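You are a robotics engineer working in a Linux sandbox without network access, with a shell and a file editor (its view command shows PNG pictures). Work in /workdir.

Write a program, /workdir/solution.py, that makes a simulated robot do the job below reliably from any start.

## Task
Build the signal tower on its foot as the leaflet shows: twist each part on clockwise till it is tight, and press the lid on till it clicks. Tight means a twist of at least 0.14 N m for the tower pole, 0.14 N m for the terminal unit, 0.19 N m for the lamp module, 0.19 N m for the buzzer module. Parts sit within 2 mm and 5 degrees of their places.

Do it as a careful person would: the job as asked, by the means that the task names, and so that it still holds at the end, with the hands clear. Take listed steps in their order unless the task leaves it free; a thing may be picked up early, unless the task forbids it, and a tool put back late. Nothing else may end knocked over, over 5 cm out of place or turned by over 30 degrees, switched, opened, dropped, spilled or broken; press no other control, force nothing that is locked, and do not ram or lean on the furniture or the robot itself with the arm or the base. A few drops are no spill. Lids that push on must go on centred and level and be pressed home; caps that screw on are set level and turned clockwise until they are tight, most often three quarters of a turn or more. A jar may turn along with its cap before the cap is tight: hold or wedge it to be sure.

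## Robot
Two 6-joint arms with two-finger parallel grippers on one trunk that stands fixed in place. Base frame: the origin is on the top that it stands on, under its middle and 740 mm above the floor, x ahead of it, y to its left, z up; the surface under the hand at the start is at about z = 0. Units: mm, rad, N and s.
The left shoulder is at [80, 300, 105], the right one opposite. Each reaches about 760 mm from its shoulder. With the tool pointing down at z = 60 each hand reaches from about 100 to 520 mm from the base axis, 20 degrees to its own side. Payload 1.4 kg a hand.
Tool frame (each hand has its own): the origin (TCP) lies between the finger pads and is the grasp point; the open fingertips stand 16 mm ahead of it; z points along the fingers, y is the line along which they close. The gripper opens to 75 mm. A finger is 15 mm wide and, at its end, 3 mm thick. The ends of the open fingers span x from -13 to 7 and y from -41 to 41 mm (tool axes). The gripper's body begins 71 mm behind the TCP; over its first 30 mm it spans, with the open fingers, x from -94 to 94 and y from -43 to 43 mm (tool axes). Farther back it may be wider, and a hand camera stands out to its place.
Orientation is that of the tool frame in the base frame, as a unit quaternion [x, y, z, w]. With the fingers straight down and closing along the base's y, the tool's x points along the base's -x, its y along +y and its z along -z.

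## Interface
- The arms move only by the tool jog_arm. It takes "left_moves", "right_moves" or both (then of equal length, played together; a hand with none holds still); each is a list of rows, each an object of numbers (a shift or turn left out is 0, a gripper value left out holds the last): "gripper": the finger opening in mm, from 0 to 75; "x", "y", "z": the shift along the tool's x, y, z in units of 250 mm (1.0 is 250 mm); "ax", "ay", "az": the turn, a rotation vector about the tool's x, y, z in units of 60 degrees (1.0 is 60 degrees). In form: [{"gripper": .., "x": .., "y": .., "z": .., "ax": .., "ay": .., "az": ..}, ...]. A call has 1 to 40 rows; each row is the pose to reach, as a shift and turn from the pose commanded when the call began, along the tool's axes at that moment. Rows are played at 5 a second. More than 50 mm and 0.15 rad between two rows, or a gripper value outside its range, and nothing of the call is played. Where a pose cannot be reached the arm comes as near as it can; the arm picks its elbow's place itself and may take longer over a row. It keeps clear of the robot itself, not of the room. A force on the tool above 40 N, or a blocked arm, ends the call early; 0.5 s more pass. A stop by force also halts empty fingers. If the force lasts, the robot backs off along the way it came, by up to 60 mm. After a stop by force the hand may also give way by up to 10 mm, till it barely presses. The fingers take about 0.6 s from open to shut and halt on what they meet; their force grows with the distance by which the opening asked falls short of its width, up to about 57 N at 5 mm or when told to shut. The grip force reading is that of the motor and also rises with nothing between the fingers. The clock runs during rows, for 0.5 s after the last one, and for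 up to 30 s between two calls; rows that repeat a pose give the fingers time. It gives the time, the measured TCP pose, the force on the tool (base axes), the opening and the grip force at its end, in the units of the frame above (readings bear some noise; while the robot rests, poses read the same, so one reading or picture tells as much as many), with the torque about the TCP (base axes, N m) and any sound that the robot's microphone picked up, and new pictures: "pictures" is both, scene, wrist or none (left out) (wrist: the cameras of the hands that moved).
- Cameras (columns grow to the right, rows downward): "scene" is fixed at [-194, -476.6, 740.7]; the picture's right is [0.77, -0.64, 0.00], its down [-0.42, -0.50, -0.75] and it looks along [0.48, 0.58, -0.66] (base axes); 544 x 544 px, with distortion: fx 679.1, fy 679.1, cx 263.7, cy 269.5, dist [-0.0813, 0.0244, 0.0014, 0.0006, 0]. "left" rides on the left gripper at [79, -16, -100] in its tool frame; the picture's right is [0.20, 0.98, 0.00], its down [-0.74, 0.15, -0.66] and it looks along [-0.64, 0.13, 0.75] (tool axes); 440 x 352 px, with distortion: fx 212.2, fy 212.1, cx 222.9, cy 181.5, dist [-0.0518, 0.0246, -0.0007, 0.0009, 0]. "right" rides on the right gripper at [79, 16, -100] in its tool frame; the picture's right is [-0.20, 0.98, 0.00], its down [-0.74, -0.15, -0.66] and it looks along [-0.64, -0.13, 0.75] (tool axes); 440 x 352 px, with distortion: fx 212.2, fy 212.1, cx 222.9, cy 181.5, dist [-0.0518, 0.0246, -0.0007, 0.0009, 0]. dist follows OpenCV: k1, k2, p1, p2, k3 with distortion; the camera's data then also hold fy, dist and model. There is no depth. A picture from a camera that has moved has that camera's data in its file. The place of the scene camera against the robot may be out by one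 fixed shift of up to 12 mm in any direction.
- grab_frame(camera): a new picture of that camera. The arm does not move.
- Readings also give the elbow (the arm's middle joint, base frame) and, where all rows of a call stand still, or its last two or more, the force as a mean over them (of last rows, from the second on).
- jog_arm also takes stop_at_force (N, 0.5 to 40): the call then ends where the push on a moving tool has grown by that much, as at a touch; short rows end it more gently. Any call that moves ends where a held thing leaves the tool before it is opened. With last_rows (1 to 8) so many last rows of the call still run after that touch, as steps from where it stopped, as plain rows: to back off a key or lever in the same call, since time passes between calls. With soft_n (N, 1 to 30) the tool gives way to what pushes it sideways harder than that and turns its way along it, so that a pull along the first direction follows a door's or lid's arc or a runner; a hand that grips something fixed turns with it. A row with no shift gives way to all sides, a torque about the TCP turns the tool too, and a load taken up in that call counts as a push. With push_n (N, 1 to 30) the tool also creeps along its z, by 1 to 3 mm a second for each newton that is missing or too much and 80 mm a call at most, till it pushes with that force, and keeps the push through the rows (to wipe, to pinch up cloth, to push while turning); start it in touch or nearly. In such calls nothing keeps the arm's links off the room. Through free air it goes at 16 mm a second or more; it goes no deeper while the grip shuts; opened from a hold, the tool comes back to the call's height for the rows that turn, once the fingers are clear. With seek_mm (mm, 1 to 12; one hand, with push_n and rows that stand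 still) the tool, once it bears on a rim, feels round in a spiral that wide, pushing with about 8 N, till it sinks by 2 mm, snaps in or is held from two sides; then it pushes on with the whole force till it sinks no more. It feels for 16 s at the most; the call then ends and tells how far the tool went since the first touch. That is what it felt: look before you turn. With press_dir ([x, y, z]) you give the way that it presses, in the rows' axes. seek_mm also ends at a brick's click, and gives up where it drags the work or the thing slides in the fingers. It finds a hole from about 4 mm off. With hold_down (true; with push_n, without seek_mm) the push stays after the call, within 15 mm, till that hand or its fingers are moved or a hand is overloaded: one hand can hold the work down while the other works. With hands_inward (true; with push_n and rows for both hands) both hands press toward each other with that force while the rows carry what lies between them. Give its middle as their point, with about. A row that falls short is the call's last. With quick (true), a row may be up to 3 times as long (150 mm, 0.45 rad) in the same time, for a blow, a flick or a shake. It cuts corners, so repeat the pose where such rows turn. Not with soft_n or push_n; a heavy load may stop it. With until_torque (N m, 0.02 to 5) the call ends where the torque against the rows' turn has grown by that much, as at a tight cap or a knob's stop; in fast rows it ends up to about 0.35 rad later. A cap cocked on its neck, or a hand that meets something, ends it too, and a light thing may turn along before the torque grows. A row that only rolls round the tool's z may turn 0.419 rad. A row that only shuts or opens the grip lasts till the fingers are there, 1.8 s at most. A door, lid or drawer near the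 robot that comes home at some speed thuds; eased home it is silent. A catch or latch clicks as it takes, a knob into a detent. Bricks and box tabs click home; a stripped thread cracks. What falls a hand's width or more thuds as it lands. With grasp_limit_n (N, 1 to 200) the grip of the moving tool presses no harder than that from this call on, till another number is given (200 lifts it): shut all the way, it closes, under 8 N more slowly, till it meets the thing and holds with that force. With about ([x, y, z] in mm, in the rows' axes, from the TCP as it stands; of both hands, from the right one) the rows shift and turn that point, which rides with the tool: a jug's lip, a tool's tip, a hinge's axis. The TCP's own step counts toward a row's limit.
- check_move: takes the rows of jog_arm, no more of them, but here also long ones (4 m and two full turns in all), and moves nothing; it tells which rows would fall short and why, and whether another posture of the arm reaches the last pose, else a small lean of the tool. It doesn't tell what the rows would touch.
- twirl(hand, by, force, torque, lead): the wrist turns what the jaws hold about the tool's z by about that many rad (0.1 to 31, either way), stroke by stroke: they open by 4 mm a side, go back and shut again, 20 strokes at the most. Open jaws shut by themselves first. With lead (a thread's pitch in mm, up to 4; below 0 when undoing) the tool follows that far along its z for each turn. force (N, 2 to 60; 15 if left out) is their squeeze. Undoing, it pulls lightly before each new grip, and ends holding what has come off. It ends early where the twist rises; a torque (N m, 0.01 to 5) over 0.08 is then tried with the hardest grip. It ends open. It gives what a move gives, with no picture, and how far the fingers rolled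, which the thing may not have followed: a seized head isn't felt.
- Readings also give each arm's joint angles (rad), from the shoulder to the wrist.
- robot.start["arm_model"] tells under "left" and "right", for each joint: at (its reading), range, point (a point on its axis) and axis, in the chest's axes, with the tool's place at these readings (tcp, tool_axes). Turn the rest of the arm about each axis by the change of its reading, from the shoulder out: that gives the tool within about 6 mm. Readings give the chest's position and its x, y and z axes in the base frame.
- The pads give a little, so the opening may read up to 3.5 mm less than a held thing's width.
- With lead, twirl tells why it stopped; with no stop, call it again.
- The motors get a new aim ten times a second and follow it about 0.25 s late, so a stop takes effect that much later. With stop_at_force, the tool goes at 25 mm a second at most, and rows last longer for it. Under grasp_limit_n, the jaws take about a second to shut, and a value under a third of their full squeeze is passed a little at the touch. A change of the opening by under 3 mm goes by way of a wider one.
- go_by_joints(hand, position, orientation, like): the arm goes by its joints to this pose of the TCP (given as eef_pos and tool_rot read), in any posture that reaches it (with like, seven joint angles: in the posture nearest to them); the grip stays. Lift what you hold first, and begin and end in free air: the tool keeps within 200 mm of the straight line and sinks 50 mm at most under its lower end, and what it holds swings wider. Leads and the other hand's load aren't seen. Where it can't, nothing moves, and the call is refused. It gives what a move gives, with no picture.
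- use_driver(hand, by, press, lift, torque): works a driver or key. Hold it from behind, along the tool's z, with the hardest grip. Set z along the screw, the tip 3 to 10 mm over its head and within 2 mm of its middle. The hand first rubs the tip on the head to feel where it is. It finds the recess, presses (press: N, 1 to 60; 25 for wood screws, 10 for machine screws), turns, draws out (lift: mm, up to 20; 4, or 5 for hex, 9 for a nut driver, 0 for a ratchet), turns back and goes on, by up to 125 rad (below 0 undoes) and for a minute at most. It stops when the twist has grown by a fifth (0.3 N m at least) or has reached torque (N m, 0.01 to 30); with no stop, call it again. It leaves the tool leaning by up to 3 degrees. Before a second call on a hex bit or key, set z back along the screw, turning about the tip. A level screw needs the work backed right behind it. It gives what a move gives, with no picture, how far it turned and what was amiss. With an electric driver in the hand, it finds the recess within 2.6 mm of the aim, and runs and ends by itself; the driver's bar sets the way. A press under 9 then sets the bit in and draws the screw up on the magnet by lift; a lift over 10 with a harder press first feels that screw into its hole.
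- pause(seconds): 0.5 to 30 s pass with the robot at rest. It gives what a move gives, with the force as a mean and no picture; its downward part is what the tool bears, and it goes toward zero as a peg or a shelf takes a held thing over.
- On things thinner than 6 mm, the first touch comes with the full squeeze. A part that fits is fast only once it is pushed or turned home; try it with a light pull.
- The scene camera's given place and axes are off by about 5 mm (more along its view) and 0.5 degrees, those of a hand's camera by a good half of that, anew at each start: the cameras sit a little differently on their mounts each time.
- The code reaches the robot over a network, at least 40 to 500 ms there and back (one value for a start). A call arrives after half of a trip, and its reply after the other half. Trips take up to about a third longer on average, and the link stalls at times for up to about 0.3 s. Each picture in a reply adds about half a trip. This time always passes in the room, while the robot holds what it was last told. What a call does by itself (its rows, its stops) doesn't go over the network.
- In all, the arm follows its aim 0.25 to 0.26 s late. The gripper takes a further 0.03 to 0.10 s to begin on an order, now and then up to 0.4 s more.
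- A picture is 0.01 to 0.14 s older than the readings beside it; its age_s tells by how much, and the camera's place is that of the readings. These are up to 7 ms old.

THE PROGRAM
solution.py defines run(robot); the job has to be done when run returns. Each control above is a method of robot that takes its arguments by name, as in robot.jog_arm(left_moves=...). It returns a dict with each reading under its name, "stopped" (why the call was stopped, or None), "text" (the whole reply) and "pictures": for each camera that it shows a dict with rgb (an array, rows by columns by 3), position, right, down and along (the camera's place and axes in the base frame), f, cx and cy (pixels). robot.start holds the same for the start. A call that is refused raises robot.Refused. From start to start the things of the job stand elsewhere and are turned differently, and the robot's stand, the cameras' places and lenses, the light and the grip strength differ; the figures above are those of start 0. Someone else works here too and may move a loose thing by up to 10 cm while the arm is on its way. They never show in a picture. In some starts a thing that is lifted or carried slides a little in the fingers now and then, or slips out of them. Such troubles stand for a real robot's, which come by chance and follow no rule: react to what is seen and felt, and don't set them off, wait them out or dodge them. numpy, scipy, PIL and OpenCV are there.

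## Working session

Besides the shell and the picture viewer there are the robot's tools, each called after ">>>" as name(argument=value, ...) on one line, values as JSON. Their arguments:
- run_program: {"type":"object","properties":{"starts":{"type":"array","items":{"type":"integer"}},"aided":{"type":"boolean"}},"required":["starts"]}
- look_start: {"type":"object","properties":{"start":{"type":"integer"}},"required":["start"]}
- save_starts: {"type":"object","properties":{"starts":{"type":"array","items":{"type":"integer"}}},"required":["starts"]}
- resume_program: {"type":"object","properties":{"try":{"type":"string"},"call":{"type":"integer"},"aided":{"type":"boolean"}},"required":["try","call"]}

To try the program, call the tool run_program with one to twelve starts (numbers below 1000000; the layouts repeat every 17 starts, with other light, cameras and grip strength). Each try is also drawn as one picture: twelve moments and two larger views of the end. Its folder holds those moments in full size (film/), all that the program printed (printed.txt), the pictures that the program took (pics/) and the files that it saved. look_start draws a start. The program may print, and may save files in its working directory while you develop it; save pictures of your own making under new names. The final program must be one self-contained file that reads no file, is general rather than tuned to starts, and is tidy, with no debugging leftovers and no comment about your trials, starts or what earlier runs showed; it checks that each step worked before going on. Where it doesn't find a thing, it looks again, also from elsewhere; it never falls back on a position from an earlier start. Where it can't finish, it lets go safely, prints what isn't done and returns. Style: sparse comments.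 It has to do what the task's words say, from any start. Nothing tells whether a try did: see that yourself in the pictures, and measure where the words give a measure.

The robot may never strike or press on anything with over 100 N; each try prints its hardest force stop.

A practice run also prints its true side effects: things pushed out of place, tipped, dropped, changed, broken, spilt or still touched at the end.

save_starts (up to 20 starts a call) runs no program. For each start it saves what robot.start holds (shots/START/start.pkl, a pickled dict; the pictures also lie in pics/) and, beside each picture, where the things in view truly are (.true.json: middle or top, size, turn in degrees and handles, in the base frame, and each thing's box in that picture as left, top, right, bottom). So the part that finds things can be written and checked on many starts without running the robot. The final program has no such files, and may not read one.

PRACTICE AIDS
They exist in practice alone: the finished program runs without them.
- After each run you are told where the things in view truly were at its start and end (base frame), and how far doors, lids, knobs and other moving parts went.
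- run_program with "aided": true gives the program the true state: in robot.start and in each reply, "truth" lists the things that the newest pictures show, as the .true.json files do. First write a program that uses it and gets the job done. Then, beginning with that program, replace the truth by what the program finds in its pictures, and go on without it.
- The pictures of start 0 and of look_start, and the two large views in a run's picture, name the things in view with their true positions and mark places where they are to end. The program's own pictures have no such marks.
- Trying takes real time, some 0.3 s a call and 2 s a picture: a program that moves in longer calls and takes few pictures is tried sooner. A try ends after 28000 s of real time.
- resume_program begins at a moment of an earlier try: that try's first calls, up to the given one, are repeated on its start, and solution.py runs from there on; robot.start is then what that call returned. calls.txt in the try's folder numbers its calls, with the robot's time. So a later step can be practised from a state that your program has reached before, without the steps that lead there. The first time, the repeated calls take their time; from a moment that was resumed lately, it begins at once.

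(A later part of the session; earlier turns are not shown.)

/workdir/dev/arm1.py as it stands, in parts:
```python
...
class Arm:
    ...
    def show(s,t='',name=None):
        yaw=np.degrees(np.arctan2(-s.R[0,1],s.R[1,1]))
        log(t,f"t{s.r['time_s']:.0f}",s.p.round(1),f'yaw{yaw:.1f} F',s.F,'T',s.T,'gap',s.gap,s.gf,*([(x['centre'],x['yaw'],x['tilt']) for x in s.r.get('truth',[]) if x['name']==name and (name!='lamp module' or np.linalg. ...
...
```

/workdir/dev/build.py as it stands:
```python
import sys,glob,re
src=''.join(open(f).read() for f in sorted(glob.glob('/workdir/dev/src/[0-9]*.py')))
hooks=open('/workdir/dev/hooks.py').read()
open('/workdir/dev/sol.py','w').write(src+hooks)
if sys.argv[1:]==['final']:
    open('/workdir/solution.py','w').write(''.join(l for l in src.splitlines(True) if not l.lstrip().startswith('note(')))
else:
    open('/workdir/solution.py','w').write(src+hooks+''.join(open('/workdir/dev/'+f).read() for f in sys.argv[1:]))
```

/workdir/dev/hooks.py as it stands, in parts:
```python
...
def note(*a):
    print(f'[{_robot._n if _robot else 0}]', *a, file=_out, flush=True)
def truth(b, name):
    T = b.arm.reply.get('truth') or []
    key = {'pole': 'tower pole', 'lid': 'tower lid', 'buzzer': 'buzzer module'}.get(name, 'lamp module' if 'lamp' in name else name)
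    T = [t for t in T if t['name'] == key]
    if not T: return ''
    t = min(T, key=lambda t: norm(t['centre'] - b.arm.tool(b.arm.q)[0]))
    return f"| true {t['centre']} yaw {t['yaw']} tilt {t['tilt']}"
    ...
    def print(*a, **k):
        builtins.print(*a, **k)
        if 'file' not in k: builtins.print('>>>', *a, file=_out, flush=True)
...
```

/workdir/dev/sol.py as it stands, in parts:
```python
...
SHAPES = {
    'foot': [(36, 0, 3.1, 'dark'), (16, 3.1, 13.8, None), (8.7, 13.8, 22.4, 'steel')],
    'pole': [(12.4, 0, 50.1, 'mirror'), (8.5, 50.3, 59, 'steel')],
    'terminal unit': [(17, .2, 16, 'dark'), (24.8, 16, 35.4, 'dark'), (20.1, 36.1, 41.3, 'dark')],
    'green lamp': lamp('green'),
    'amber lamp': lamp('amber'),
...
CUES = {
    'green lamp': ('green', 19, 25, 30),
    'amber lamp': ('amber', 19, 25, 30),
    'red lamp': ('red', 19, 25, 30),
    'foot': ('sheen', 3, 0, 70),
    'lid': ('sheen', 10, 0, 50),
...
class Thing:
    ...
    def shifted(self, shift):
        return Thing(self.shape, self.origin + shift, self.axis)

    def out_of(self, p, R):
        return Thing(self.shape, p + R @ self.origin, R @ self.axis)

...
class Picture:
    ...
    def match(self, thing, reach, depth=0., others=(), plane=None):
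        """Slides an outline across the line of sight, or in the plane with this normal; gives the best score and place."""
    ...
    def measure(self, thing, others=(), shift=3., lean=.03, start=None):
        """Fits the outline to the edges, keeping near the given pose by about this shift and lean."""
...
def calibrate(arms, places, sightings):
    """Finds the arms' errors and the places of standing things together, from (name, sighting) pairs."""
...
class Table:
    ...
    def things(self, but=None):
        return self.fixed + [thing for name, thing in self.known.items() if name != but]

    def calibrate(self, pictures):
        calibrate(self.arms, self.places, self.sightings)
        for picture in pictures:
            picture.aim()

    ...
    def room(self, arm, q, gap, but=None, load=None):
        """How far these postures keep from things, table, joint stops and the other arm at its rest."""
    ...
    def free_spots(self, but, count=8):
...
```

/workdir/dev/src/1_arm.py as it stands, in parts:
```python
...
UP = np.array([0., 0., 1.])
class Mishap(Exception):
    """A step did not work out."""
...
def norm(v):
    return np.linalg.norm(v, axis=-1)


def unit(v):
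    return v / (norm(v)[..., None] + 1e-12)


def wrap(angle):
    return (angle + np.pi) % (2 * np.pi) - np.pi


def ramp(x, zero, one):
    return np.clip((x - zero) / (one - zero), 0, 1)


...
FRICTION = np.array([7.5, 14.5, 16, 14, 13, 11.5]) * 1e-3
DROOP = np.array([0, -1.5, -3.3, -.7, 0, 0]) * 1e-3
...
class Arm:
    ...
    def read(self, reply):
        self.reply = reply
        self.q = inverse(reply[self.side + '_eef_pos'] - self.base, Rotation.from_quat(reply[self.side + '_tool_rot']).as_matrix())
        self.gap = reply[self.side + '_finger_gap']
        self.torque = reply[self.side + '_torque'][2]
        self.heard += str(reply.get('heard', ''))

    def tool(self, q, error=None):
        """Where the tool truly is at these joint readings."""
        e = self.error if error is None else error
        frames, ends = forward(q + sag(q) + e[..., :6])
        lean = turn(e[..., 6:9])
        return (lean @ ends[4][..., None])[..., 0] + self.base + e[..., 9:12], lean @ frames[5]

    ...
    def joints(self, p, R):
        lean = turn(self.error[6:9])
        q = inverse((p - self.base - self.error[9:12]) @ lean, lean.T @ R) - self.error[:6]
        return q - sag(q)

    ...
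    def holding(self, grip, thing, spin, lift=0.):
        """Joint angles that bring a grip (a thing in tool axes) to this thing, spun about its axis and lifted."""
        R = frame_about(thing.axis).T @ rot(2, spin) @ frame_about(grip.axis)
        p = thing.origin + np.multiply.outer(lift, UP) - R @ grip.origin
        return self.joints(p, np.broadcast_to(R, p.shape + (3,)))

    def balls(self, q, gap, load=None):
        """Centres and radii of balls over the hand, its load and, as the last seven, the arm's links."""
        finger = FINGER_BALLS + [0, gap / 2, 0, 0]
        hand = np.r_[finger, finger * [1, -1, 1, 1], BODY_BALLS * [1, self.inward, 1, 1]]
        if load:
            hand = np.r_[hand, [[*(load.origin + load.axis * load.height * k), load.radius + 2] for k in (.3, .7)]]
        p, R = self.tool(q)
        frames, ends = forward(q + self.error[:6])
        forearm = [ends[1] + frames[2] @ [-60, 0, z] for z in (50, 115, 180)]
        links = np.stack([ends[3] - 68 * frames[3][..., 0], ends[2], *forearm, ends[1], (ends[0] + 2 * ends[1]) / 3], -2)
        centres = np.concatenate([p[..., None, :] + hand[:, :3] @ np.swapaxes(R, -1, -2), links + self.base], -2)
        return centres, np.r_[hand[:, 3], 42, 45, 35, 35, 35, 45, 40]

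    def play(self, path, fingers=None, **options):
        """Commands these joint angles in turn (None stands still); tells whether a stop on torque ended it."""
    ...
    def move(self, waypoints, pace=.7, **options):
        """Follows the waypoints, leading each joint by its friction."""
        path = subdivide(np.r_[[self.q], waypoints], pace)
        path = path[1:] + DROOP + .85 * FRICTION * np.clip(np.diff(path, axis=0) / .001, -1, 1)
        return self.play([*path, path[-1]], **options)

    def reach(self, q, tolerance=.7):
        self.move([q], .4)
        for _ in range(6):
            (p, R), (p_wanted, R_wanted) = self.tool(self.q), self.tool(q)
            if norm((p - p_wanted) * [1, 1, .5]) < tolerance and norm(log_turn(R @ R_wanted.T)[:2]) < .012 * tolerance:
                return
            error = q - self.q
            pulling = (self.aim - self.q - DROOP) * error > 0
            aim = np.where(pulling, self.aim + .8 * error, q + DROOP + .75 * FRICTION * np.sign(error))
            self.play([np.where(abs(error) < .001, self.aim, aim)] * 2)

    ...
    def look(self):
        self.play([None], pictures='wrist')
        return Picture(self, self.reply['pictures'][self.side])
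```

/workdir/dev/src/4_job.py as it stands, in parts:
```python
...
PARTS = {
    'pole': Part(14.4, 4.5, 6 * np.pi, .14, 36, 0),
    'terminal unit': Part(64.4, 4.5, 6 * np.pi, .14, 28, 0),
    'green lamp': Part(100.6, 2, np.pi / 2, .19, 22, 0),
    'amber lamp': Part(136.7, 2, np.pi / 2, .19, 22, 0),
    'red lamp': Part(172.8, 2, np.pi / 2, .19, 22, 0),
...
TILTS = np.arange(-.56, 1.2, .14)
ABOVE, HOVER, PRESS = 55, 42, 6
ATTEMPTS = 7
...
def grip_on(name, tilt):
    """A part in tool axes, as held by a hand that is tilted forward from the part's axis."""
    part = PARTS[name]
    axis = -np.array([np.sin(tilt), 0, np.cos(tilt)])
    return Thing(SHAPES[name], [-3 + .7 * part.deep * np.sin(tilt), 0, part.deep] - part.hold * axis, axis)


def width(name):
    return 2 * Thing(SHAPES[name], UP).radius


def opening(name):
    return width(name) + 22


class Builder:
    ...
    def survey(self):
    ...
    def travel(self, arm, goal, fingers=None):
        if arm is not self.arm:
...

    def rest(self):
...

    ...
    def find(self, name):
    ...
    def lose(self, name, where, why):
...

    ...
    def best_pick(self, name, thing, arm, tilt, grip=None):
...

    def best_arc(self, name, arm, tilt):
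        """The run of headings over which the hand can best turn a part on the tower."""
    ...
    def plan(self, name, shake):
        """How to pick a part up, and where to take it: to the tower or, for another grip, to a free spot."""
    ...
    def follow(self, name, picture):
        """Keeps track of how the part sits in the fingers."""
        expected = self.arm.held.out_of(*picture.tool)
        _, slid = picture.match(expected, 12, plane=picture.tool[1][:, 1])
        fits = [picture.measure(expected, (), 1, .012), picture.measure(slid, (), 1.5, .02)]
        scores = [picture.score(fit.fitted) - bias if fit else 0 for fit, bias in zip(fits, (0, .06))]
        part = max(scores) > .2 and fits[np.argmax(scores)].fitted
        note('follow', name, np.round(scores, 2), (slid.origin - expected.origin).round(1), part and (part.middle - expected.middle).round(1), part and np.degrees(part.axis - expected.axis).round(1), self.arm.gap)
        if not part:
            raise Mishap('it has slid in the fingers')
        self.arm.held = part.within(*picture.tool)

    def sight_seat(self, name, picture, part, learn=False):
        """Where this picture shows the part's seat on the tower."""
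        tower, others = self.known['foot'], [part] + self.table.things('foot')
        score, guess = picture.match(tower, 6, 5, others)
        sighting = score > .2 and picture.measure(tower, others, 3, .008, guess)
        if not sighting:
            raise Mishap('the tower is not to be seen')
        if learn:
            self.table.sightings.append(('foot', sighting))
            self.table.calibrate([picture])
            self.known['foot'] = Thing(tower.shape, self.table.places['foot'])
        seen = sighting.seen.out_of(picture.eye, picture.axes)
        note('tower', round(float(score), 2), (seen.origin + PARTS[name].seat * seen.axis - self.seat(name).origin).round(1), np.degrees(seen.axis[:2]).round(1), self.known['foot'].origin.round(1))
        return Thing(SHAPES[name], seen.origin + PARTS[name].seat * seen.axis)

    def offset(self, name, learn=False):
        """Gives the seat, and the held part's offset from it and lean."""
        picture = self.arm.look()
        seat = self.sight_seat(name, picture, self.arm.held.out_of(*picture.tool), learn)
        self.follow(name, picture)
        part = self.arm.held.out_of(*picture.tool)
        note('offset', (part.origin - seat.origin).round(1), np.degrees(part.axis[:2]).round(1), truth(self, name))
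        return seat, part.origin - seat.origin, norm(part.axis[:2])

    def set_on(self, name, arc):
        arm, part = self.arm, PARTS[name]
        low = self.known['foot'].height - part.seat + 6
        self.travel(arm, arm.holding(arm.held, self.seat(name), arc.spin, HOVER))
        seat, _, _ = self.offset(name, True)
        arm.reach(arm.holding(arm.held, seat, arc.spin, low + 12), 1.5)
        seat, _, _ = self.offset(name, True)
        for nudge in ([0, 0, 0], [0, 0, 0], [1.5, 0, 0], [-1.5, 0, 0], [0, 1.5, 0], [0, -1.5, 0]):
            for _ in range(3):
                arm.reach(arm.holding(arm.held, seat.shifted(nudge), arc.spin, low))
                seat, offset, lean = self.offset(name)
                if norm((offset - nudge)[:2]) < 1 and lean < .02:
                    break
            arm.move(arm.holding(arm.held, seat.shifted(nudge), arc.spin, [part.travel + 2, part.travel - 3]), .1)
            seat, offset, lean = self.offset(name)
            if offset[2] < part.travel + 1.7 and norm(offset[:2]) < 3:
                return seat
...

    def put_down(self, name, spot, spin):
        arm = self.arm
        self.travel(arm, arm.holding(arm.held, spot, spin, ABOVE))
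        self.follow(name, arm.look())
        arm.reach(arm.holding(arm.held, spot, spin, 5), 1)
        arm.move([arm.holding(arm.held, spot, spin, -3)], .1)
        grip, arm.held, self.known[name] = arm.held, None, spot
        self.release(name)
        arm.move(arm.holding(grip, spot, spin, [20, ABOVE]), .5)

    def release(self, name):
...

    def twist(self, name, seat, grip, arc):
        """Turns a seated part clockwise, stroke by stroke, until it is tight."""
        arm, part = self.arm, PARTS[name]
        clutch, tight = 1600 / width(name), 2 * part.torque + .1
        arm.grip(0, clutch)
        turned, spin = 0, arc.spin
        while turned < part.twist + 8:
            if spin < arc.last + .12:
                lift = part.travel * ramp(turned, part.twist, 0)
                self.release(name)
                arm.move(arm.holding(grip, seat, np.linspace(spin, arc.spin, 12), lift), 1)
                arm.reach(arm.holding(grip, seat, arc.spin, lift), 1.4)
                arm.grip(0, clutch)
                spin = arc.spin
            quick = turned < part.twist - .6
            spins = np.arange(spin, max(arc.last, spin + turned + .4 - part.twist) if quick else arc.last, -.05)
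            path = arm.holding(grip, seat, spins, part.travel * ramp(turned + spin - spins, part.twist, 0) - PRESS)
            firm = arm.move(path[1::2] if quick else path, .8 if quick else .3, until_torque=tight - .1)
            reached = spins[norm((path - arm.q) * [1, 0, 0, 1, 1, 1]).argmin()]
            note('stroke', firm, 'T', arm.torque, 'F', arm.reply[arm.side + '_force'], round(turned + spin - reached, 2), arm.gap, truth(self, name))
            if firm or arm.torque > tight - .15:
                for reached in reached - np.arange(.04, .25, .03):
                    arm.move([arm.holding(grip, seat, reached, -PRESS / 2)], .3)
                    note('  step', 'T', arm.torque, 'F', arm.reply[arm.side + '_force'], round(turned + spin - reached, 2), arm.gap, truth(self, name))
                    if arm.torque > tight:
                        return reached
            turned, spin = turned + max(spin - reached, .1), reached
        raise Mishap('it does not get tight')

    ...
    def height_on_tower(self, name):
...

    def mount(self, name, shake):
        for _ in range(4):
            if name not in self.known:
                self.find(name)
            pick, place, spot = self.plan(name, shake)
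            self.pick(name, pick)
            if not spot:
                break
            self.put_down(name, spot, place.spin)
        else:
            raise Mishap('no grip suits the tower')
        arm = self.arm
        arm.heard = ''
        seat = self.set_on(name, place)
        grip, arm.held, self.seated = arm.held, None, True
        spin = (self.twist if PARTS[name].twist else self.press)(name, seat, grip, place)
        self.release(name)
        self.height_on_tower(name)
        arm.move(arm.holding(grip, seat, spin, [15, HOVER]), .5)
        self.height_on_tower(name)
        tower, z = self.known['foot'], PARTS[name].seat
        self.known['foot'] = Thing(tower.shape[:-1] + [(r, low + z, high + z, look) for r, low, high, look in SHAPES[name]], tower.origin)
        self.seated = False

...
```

```bash
cd /workdir; grep -vE "search|route|known|tower 0" runs/026_start0/notes.txt | cut -c1-150
```

```text
[38] plan pole 2.2 left [ 0.    0.02 -0.94] [ 2.2   1.41 -2.67] None
[40] locate pole 0.54 [-1.1 -0.5  0.3]
[42] locate pole 0.6 [-0.6 -0.5 -0.2]
[47] follow pole [0.5  0.42] [-0.   0.  -2.7] [-0.5 -0.2 -0.9] [ 0.4 -0.3 -0. ] 23.6
[50] follow pole [0.55 0.5 ] [-0.3 -1.8  1.8] [-0.6  0.1 -0.3] [-0.1 -0.   0. ] 23.6
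[50] offset [-0.8 -1.3 39.4] [ 0.4 -0. ] | true [300.0, 118.0, 84.0] yaw 155.0 tilt 1
[52] follow pole [0.55 0.49] [-0.2 -0.9  0. ] [-0.2  0.1  0. ] [-0. -0.  0.] 23.6
[52] offset [ 0.3 -1.  26.8] [ 0.1 -0. ] | true [301.0, 118.0, 72.0] yaw 155.0 tilt 0
[56] follow pole [0.55 0.46] [-0.3 -1.8 -7.4] [-0.   0.2 -0.2] [ 0.1 -0.  -0. ] 23.6
[56] offset [-0.4  0.7 12.5] [ 0.  -0.1] | true [300.0, 120.0, 58.0] yaw 155.0 tilt 1
[58] follow pole [0.49 0.37] [ -0.8  -4.5 -10.1] [-0.1  0.4 -0.3] [0.1 0.3 0. ] 23.6
[58] offset [ 0.5 -0.2  6.4] [ 0.2 -0.1] | true [300.0, 120.0, 48.0] yaw 155.0 tilt 0
[63] follow pole [0.55 0.45] [-0.5 -2.7 -0. ] [ 0.1 -0.2 -0.1] [-0.   0.5 -0. ] 23.6
[63] offset [-0.4  1.  10.1] [-0.1  0.4] | true [300.0, 120.0, 55.0] yaw 156.0 tilt 0
[67] follow pole [0.54 0.48] [ 0.2  0.9 -2.8] [-0.1  0.1 -0.1] [0.1 0.1 0. ] 23.5
[67] offset [ 0.1  2.  13.4] [ 0.1 -0. ] | true [301.0, 121.0, 59.0] yaw 156.0 tilt 1
[71] follow pole [0.54 0.47] [-0.2 -0.9 -0. ] [ 0.1 -0.  -0.1] [ 0.   0.1 -0. ] 23.5
[71] offset [-0.7 -0.4 14.1] [0.  0.1] | true [300.0, 119.0, 59.0] yaw 156.0 tilt 1
[73] follow pole [0.48 0.41] [-0.2 -0.9  1.9] [0.  0.1 0.1] [-0.   0.8 -0. ] 23.5
[73] offset [-0.1  0.6  3.5] [-0.2  0.4] | true [300.0, 120.0, 48.0] yaw 156.0 tilt 0
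[76] stroke False T 0.06 F [1.1, -2.4, 4.7] 4.05 23.5 | true [300.0, 120.0, 47.0] yaw -75.0 tilt 0
[84] stroke False T 0.06 F [2.3, -1.2, 4.4] 8.1 23.6 | true [300.0, 120.0, 46.0] yaw 54.0 tilt 0
[91] stroke False T 0.0 F [1.6, -1.9, 4.0] 12.15 23.6 | true [300.0, 120.0, 45.0] yaw -179.0 tilt 0
[99] stroke False T 0.07 F [1.6, -1.4, 4.7] 16.2 23.5 | true [300.0, 120.0, 44.0] yaw -51.0 tilt 0
[107] stroke False T 0.08 F [1.2, -0.4, 2.8] 18.35 23.6 | true [300.0, 120.0, 44.0] yaw -173.0 tilt 0
[109] stroke False T 0.69 F [1.3, -5.7, 6.4] 20.2 23.4 | true [300.0, 120.0, 44.0] yaw 156.0 tilt 0
[110]   step T 0.51 F [-2.7, -1.6, 5.4] 20.24 23.4 | true [300.0, 120.0, 44.0] yaw 156.0 tilt 0
[113] on tower pole 0.51 [0.6 0.7 0.4] | true [300.0, 120.0, 44.0] yaw 156.0 tilt 0
[115] on tower pole 0.6 [ 0.9 -0.5 -0.2] | true [300.0, 120.0, 44.0] yaw 156.0 tilt 0
[115] plan terminal unit 2.3 left [ 0.    0.08 -0.34] [ 2.2   1.41 -2.67] None
[117] locate terminal unit 0.78 [-0.4  1.   1. ]
[119] locate terminal unit 0.68 [-0.4 -1.6  0.5]
[123] follow terminal unit [0.71 0.64] [ 2.6 -0.9 -3.6] [-0.1  0.1 -0.1] [ 0.8  0.1 -0. ] 48.7
[126] follow terminal unit [0.42 0.4 ] [-0.2 -0.9 -6.4] [-0.3 -0.7  1.3] [-0.  -0.1 -0. ] 48.3
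[126] offset [ 0.1  0.6 41.9] [-0.  -0.4] | true [300.0, 120.0, 103.0] yaw 106.0 tilt 2
[134] follow terminal unit [0.42 0.39] [-0.   0.  -8.1] [-0.1  0.1  0.1] [ 0.  0. -0.] 48.3
[134] offset [-2.7  1.3 31.9] [0.  0.1] | true [297.0, 122.0, 94.0] yaw 106.0 tilt 2
>>> terminal unit: stopped in row 2 (left hand): the force on the tool passed its limit at 40 N (the readings are from after the stop); the commanded 
>>> Done: 1
```

```bash
cd /workdir; rm -f dev/v.png; python3 dev/fits.py 026_start0 follow 47 50 56 58 73 123 126 134
```

```text
(no output)
```

View /workdir/dev/v.png

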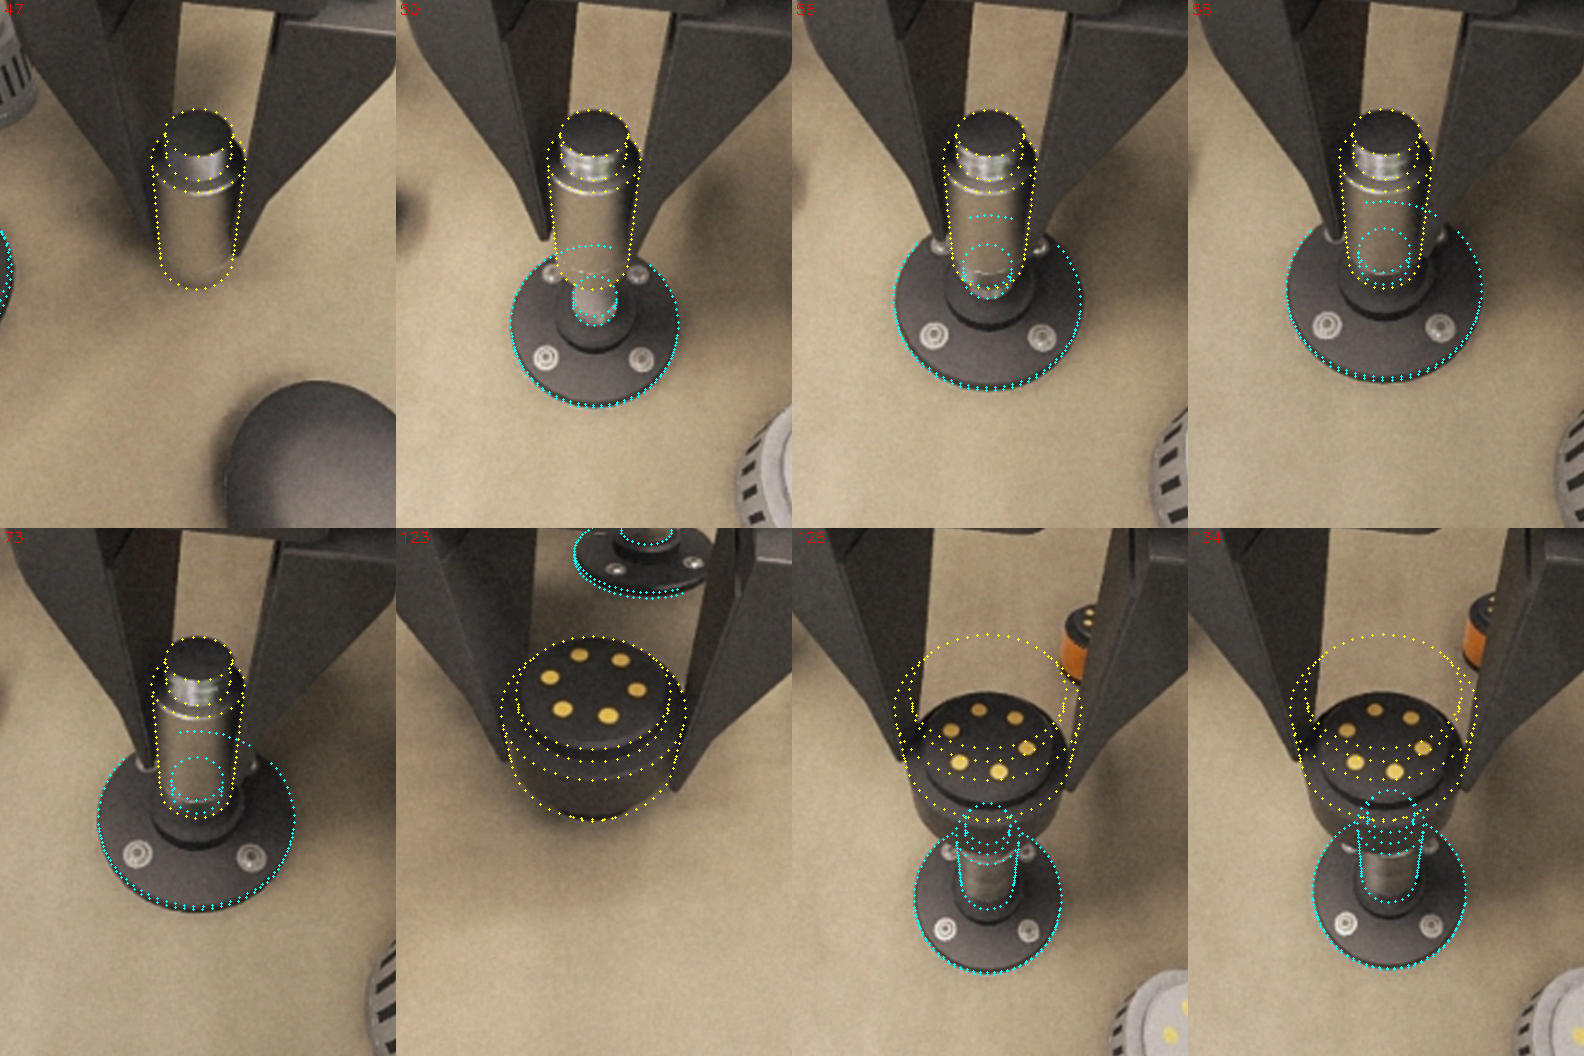

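```bash
cd /workdir/dev; python3 - <<'EOF'
s=open('src/1_arm.py').read()
s=s.replace("""            self.play([np.where(abs(error) < .001, self.aim, aim)] * 2)""","""            aim = np.clip(aim, q + DROOP - 2 * FRICTION, q + DROOP + 2 * FRICTION)
            self.play([np.where(abs(error) < .001, self.aim, aim)] * 2)""")
s=s.replace("for k in (.3, .7)]]","for k in (-.1, .3, .7)]]")
s=s.replace('''    def reach(self, q, tolerance=.7):
''','''    def reach(self, q, tolerance=.7):
        """Moves to a posture close by and creeps on until the readings agree with it."""
''')
open('src/1_arm.py','w').write(s)

s=open('src/4_job.py').read()
s=s.replace("picture.match(expected, 12, plane=picture.tool[1][:, 1])","picture.match(expected.shifted(-12 * expected.axis), 18, plane=picture.tool[1][:, 1])")
a=s.index("    def sight_seat"); b=s.index("    def put_down")
s=s[:a]+'''    def sight_seat(self, name, picture, part, learn=False):
        """Where this picture shows the part's seat on the tower."""
        tower, others = self.known['foot'], [part] + self.table.things('foot')
        score, guess = picture.match(tower, 6 if learn else 3, 5 * learn, others)
        sighting = score > .2 and picture.measure(tower, others, 3 if learn else 1, .006, guess)
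        if not sighting:
            raise Mishap('the tower is not to be seen')
        if learn:
            self.table.sightings.append(('foot', sighting))
            self.table.calibrate([picture])
            self.known['foot'] = Thing(tower.shape, self.table.places['foot'])
        seen = sighting.seen.out_of(picture.eye, picture.axes)
        note('tower', round(float(score), 2), (seen.origin + PARTS[name].seat * seen.axis - self.seat(name).origin).round(1), np.degrees(seen.axis[:2]).round(1), self.known['foot'].origin.round(1))
        return Thing(SHAPES[name], seen.origin + PARTS[name].seat * seen.axis)

    def offset(self, name, learn=False):
        """Gives the seat, and the held part's offset from it and lean."""
        picture = self.arm.look()
        self.follow(name, picture)
        seat = self.sight_seat(name, picture, self.arm.held.out_of(*picture.tool), learn)
        if learn:
            self.follow(name, picture)
        part = self.arm.held.out_of(*picture.tool)
        note('offset', (part.origin - seat.origin).round(1), np.degrees(part.axis[:2]).round(1), truth(self, name))
        return seat, part.origin - seat.origin, norm(part.axis[:2])

    def set_on(self, name, arc):
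        arm, part = self.arm, PARTS[name]
        low = self.known['foot'].height - part.seat + 7
        self.travel(arm, arm.holding(arm.held, self.seat(name), arc.spin, HOVER))
        seat, offset, _ = self.offset(name, True)
        arm.reach(arm.holding(arm.held, seat, arc.spin, low + 10), 2)
        seat, _, _ = self.offset(name, True)
        for nudge in ([0, 0, 0], [0, 0, 0], [1.5, 0, 0], [-1.5, 0, 0], [0, 1.5, 0], [0, -1.5, 0]):
            for _ in range(3):
                arm.reach(arm.holding(arm.held, seat.shifted(nudge), arc.spin, low))
                seat, offset, lean = self.offset(name)
                if norm((offset - nudge)[:2]) < 1.2 and lean < .02:
                    break
            arm.move(arm.holding(arm.held, seat.shifted(nudge), arc.spin, [part.travel + 2, part.travel - 3]), .1)
            seat, offset, lean = self.offset(name)
            if offset[2] < part.travel + 1.8 and norm(offset[:2]) < 3 and lean < .05:
                return seat
        raise Mishap('it does not go on')

'''+s[b:]
a=s.index("    def twist(self"); b=s.index("            quick = turned")
s=s[:a]+'''    def take_hold(self, name, seat, grip, arc, lift, force):
        """Lets go of the part on the tower and grips it anew at the start of the arc."""
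        arm = self.arm
        self.release(name)
        y = arm.tool(arm.q)[1][:, 1]
        spin = arc.spin - (arc.spin + .5 - np.arctan2(-y[0], y[1])) // (2 * np.pi) * 0 - ((arc.spin + .5 - np.arctan2(-y[0], y[1])) % (2 * np.pi) - .5)
        arm.move(arm.holding(grip, seat, np.linspace(spin, arc.spin, 12), lift), 1)
        arm.reach(arm.holding(grip, seat, arc.spin, lift), 1.4)
        arm.grip(0, force)
        if abs(arm.gap - width(name)) > 4:
            self.seated = False
            self.lose(name, seat.origin, 'it is not on the tower')

    def twist(self, name, seat, grip, arc):
        """Turns a seated part clockwise, stroke by stroke, until it is tight."""
        arm, part = self.arm, PARTS[name]
        clutch, tight = 1600 / width(name), 2 * part.torque + .1
        arm.grip(0, clutch)
        turned, spin = 0, arc.spin
        while turned < part.twist + 8:
            if spin < arc.last + .12:
                self.take_hold(name, seat, grip, arc, part.travel * ramp(turned, part.twist, 0), clutch)
                spin = arc.spin
'''+s[b:]
s=s.replace("spin = arc.spin - (arc.spin + .5 - np.arctan2(-y[0], y[1])) // (2 * np.pi) * 0 - ((arc.spin + .5 - np.arctan2(-y[0], y[1])) % (2 * np.pi) - .5)","middle = (arc.spin + arc.last) / 2\n        spin = middle + wrap(np.arctan2(-y[0], y[1]) - middle)")
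a=s.index("    def mount(self")
s=s[:a]+'''    def fetch(self, name, shake):
        """Picks a part up with a grip that suits the tower; gives the arc for that grip."""
        for _ in range(5):
            if name not in self.known:
                self.find(name)
            pick, place, spot = self.plan(name, shake)
            self.pick(name, pick)
            if not spot:
                return place
            self.put_down(name, spot, place.spin)
        raise Mishap('no grip suits the tower')

    def mount(self, name, shake):
        part = PARTS[name]
        if self.seated:
            arcs = [self.best_arc(name, arm, tilt) for arm in self.arms for tilt in TILTS]
            arc = min(arcs, key=lambda hold: hold.cost + shake * self.table.random.random())
            self.travel(arc.arm, arc.arm.holding(grip_on(name, arc.tilt), self.seat(name), arc.spin, HOVER), opening(name))
            seat, grip = self.sight_seat(name, self.arm.look(), self.seat(name), True), None
        else:
            arc = self.fetch(name, shake)
            self.arm.heard = ''
            seat = self.set_on(name, arc)
            grip, self.arm.held, self.seated = self.arm.held, None, True
        proper = grip_on(name, arc.tilt)
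        if not grip or norm(grip.middle - proper.middle) > 4.5 or norm(grip.axis - proper.axis) > .1:
            grip = proper
            self.take_hold(name, seat, grip, arc, part.travel, 15)
        spin = (self.twist if part.twist else self.press)(name, seat, grip, arc)
        self.release(name)
        self.height_on_tower(name)
        self.arm.move(self.arm.holding(grip, seat, spin, [15, HOVER]), .5)
        self.height_on_tower(name)
        rings = [(r, low + part.seat, high + part.seat, look) for r, low, high, look in SHAPES[name]]
        self.known['foot'] = Thing(self.known['foot'].shape[:-1] + rings, self.known['foot'].origin)
        self.seated = False

    def get_clear(self, name):
        """After a mishap: lets go of a part on the tower, backs off, and puts a carried part down."""
        arm = self.arm
        p, R = arm.tool(arm.q)
        if arm.held and abs(arm.gap - width(name)) > 4:
            self.last_seen[name], arm.held = p * [1, 1, 0], None
        if not arm.held:
            self.release(name)
        if self.seated or self.table.room(arm, arm.q[None], arm.gap, load=arm.held)[0] < 15:
            ways = arm.joints(p + HOVER * unit(np.array([UP, UP - R[:, 2], -R[:, 2]])), np.tile(R, (3, 1, 1)))
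            arm.move([ways[self.table.room(arm, ways, arm.gap, load=arm.held).argmax()]], .4)
        if arm.held:
            spots = [Thing(SHAPES[name], point) for point in self.table.free_spots(name)]
            hold, spot = min(((self.best_pick(name, spot, arm, 0, arm.held), spot) for spot in spots), key=lambda put: put[0].cost)
            self.put_down(name, spot, hold.spin)

    def build(self):
        self.survey()
        for name in CUES:
            if name not in self.known:
                self.find(name)
        for name in PARTS:
            for attempt in range(ATTEMPTS):
                try:
                    if attempt:
                        self.get_clear(name)
                    self.mount(name, attempt)
                    break
                except (Mishap, self.robot.Refused) as mishap:
                    print(f'{name}: {mishap}')
            else:
                return
            self.done.append(name)
        self.rest()


def run(robot):
    builder = Builder(robot)
    builder.build()
    print('Done:', len(builder.done))
'''
open('src/4_job.py','w').write(s)
EOF
python3 build.py; cat > show.sh <<'EOF'
# usage: show.sh run-pattern [grep-exclude]
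for d in /workdir/runs/$1; do echo "== $d"; grep -vE "${2:-search|route|known|tower 0}" $d/notes.txt | cut -c1-150; done
EOF
```

```text
(no output)
```

>>> run_program(starts=[0], aided=true)

```text
start 0: the program ran to its end; ended at 845 s after 446 calls; force stops 0; side effects: none; picture: runs/027_start0/film.png
truly, at the start (base frame, mm): tower pole middle [246.0, 40.0, 30.0], turned 21.0 degrees; terminal unit middle [174.0, 167.0, 21.0], turned 10.0 degrees; lamp module middle [388.0, -105.0, 21.0], turned -7.0 degrees; lamp module middle [374.0, 284.0, 21.0], turned -103.0 degrees; lamp module middle [191.0, -132.0, 21.0], turned 40.0 degrees; buzzer module middle [374.0, 54.0, 21.0], turned -136.0 degrees; tower lid middle [173.0, 64.0, 8.0], turned 167.0 degrees; small maze ring middle [456.0, -311.0, 9.0], turned -30.0 degrees; brass nut middle [445.0, -450.0, 8.0], turned -90.0 degrees; clear cover middle [295.0, -430.0, 22.0], turned -70.0 degrees; cover rest middle [295.0, -430.0, 6.0], turned -90.0 degrees; leaflet middle [569.0, 120.0, 133.0], turned -90.0 degrees; ring binder middle [530.0, 620.0, 159.0], turned -90.0 degrees; leaflet middle [591.0, -680.0, 133.0], turned -90.0 degrees
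truly, at the end (base frame, mm): tower pole middle [300.0, 120.0, 44.0], turned 158.0 degrees; terminal unit middle [300.0, 120.0, 85.0], turned 111.0 degrees; lamp module middle [300.0, 120.0, 122.0], turned -21.0 degrees; lamp module middle [300.0, 120.0, 158.0], turned -170.0 degrees; lamp module middle [300.0, 120.0, 194.0], turned 42.0 degrees; buzzer module middle [300.0, 120.0, 230.0], turned 145.0 degrees; tower lid middle [300.0, 120.0, 254.0], turned -164.0 degrees; clear cover middle [295.0, -430.0, 22.0], turned -70.0 degrees; cover rest middle [295.0, -430.0, 6.0], turned -90.0 degrees; small maze ring middle [456.0, -311.0, 9.0], turned -30.0 degrees; brass nut middle [445.0, -450.0, 8.0], turned -90.0 degrees; leaflet middle [569.0, 120.0, 133.0], turned -90.0 degrees; ring binder middle [530.0, 620.0, 159.0], turned -90.0 degrees
green lamp: the tower is not to be seen
buzzer: the tower is not to be seen
buzzer: the arm fell short
lid: the tower is not to be seen
Done: 7
```

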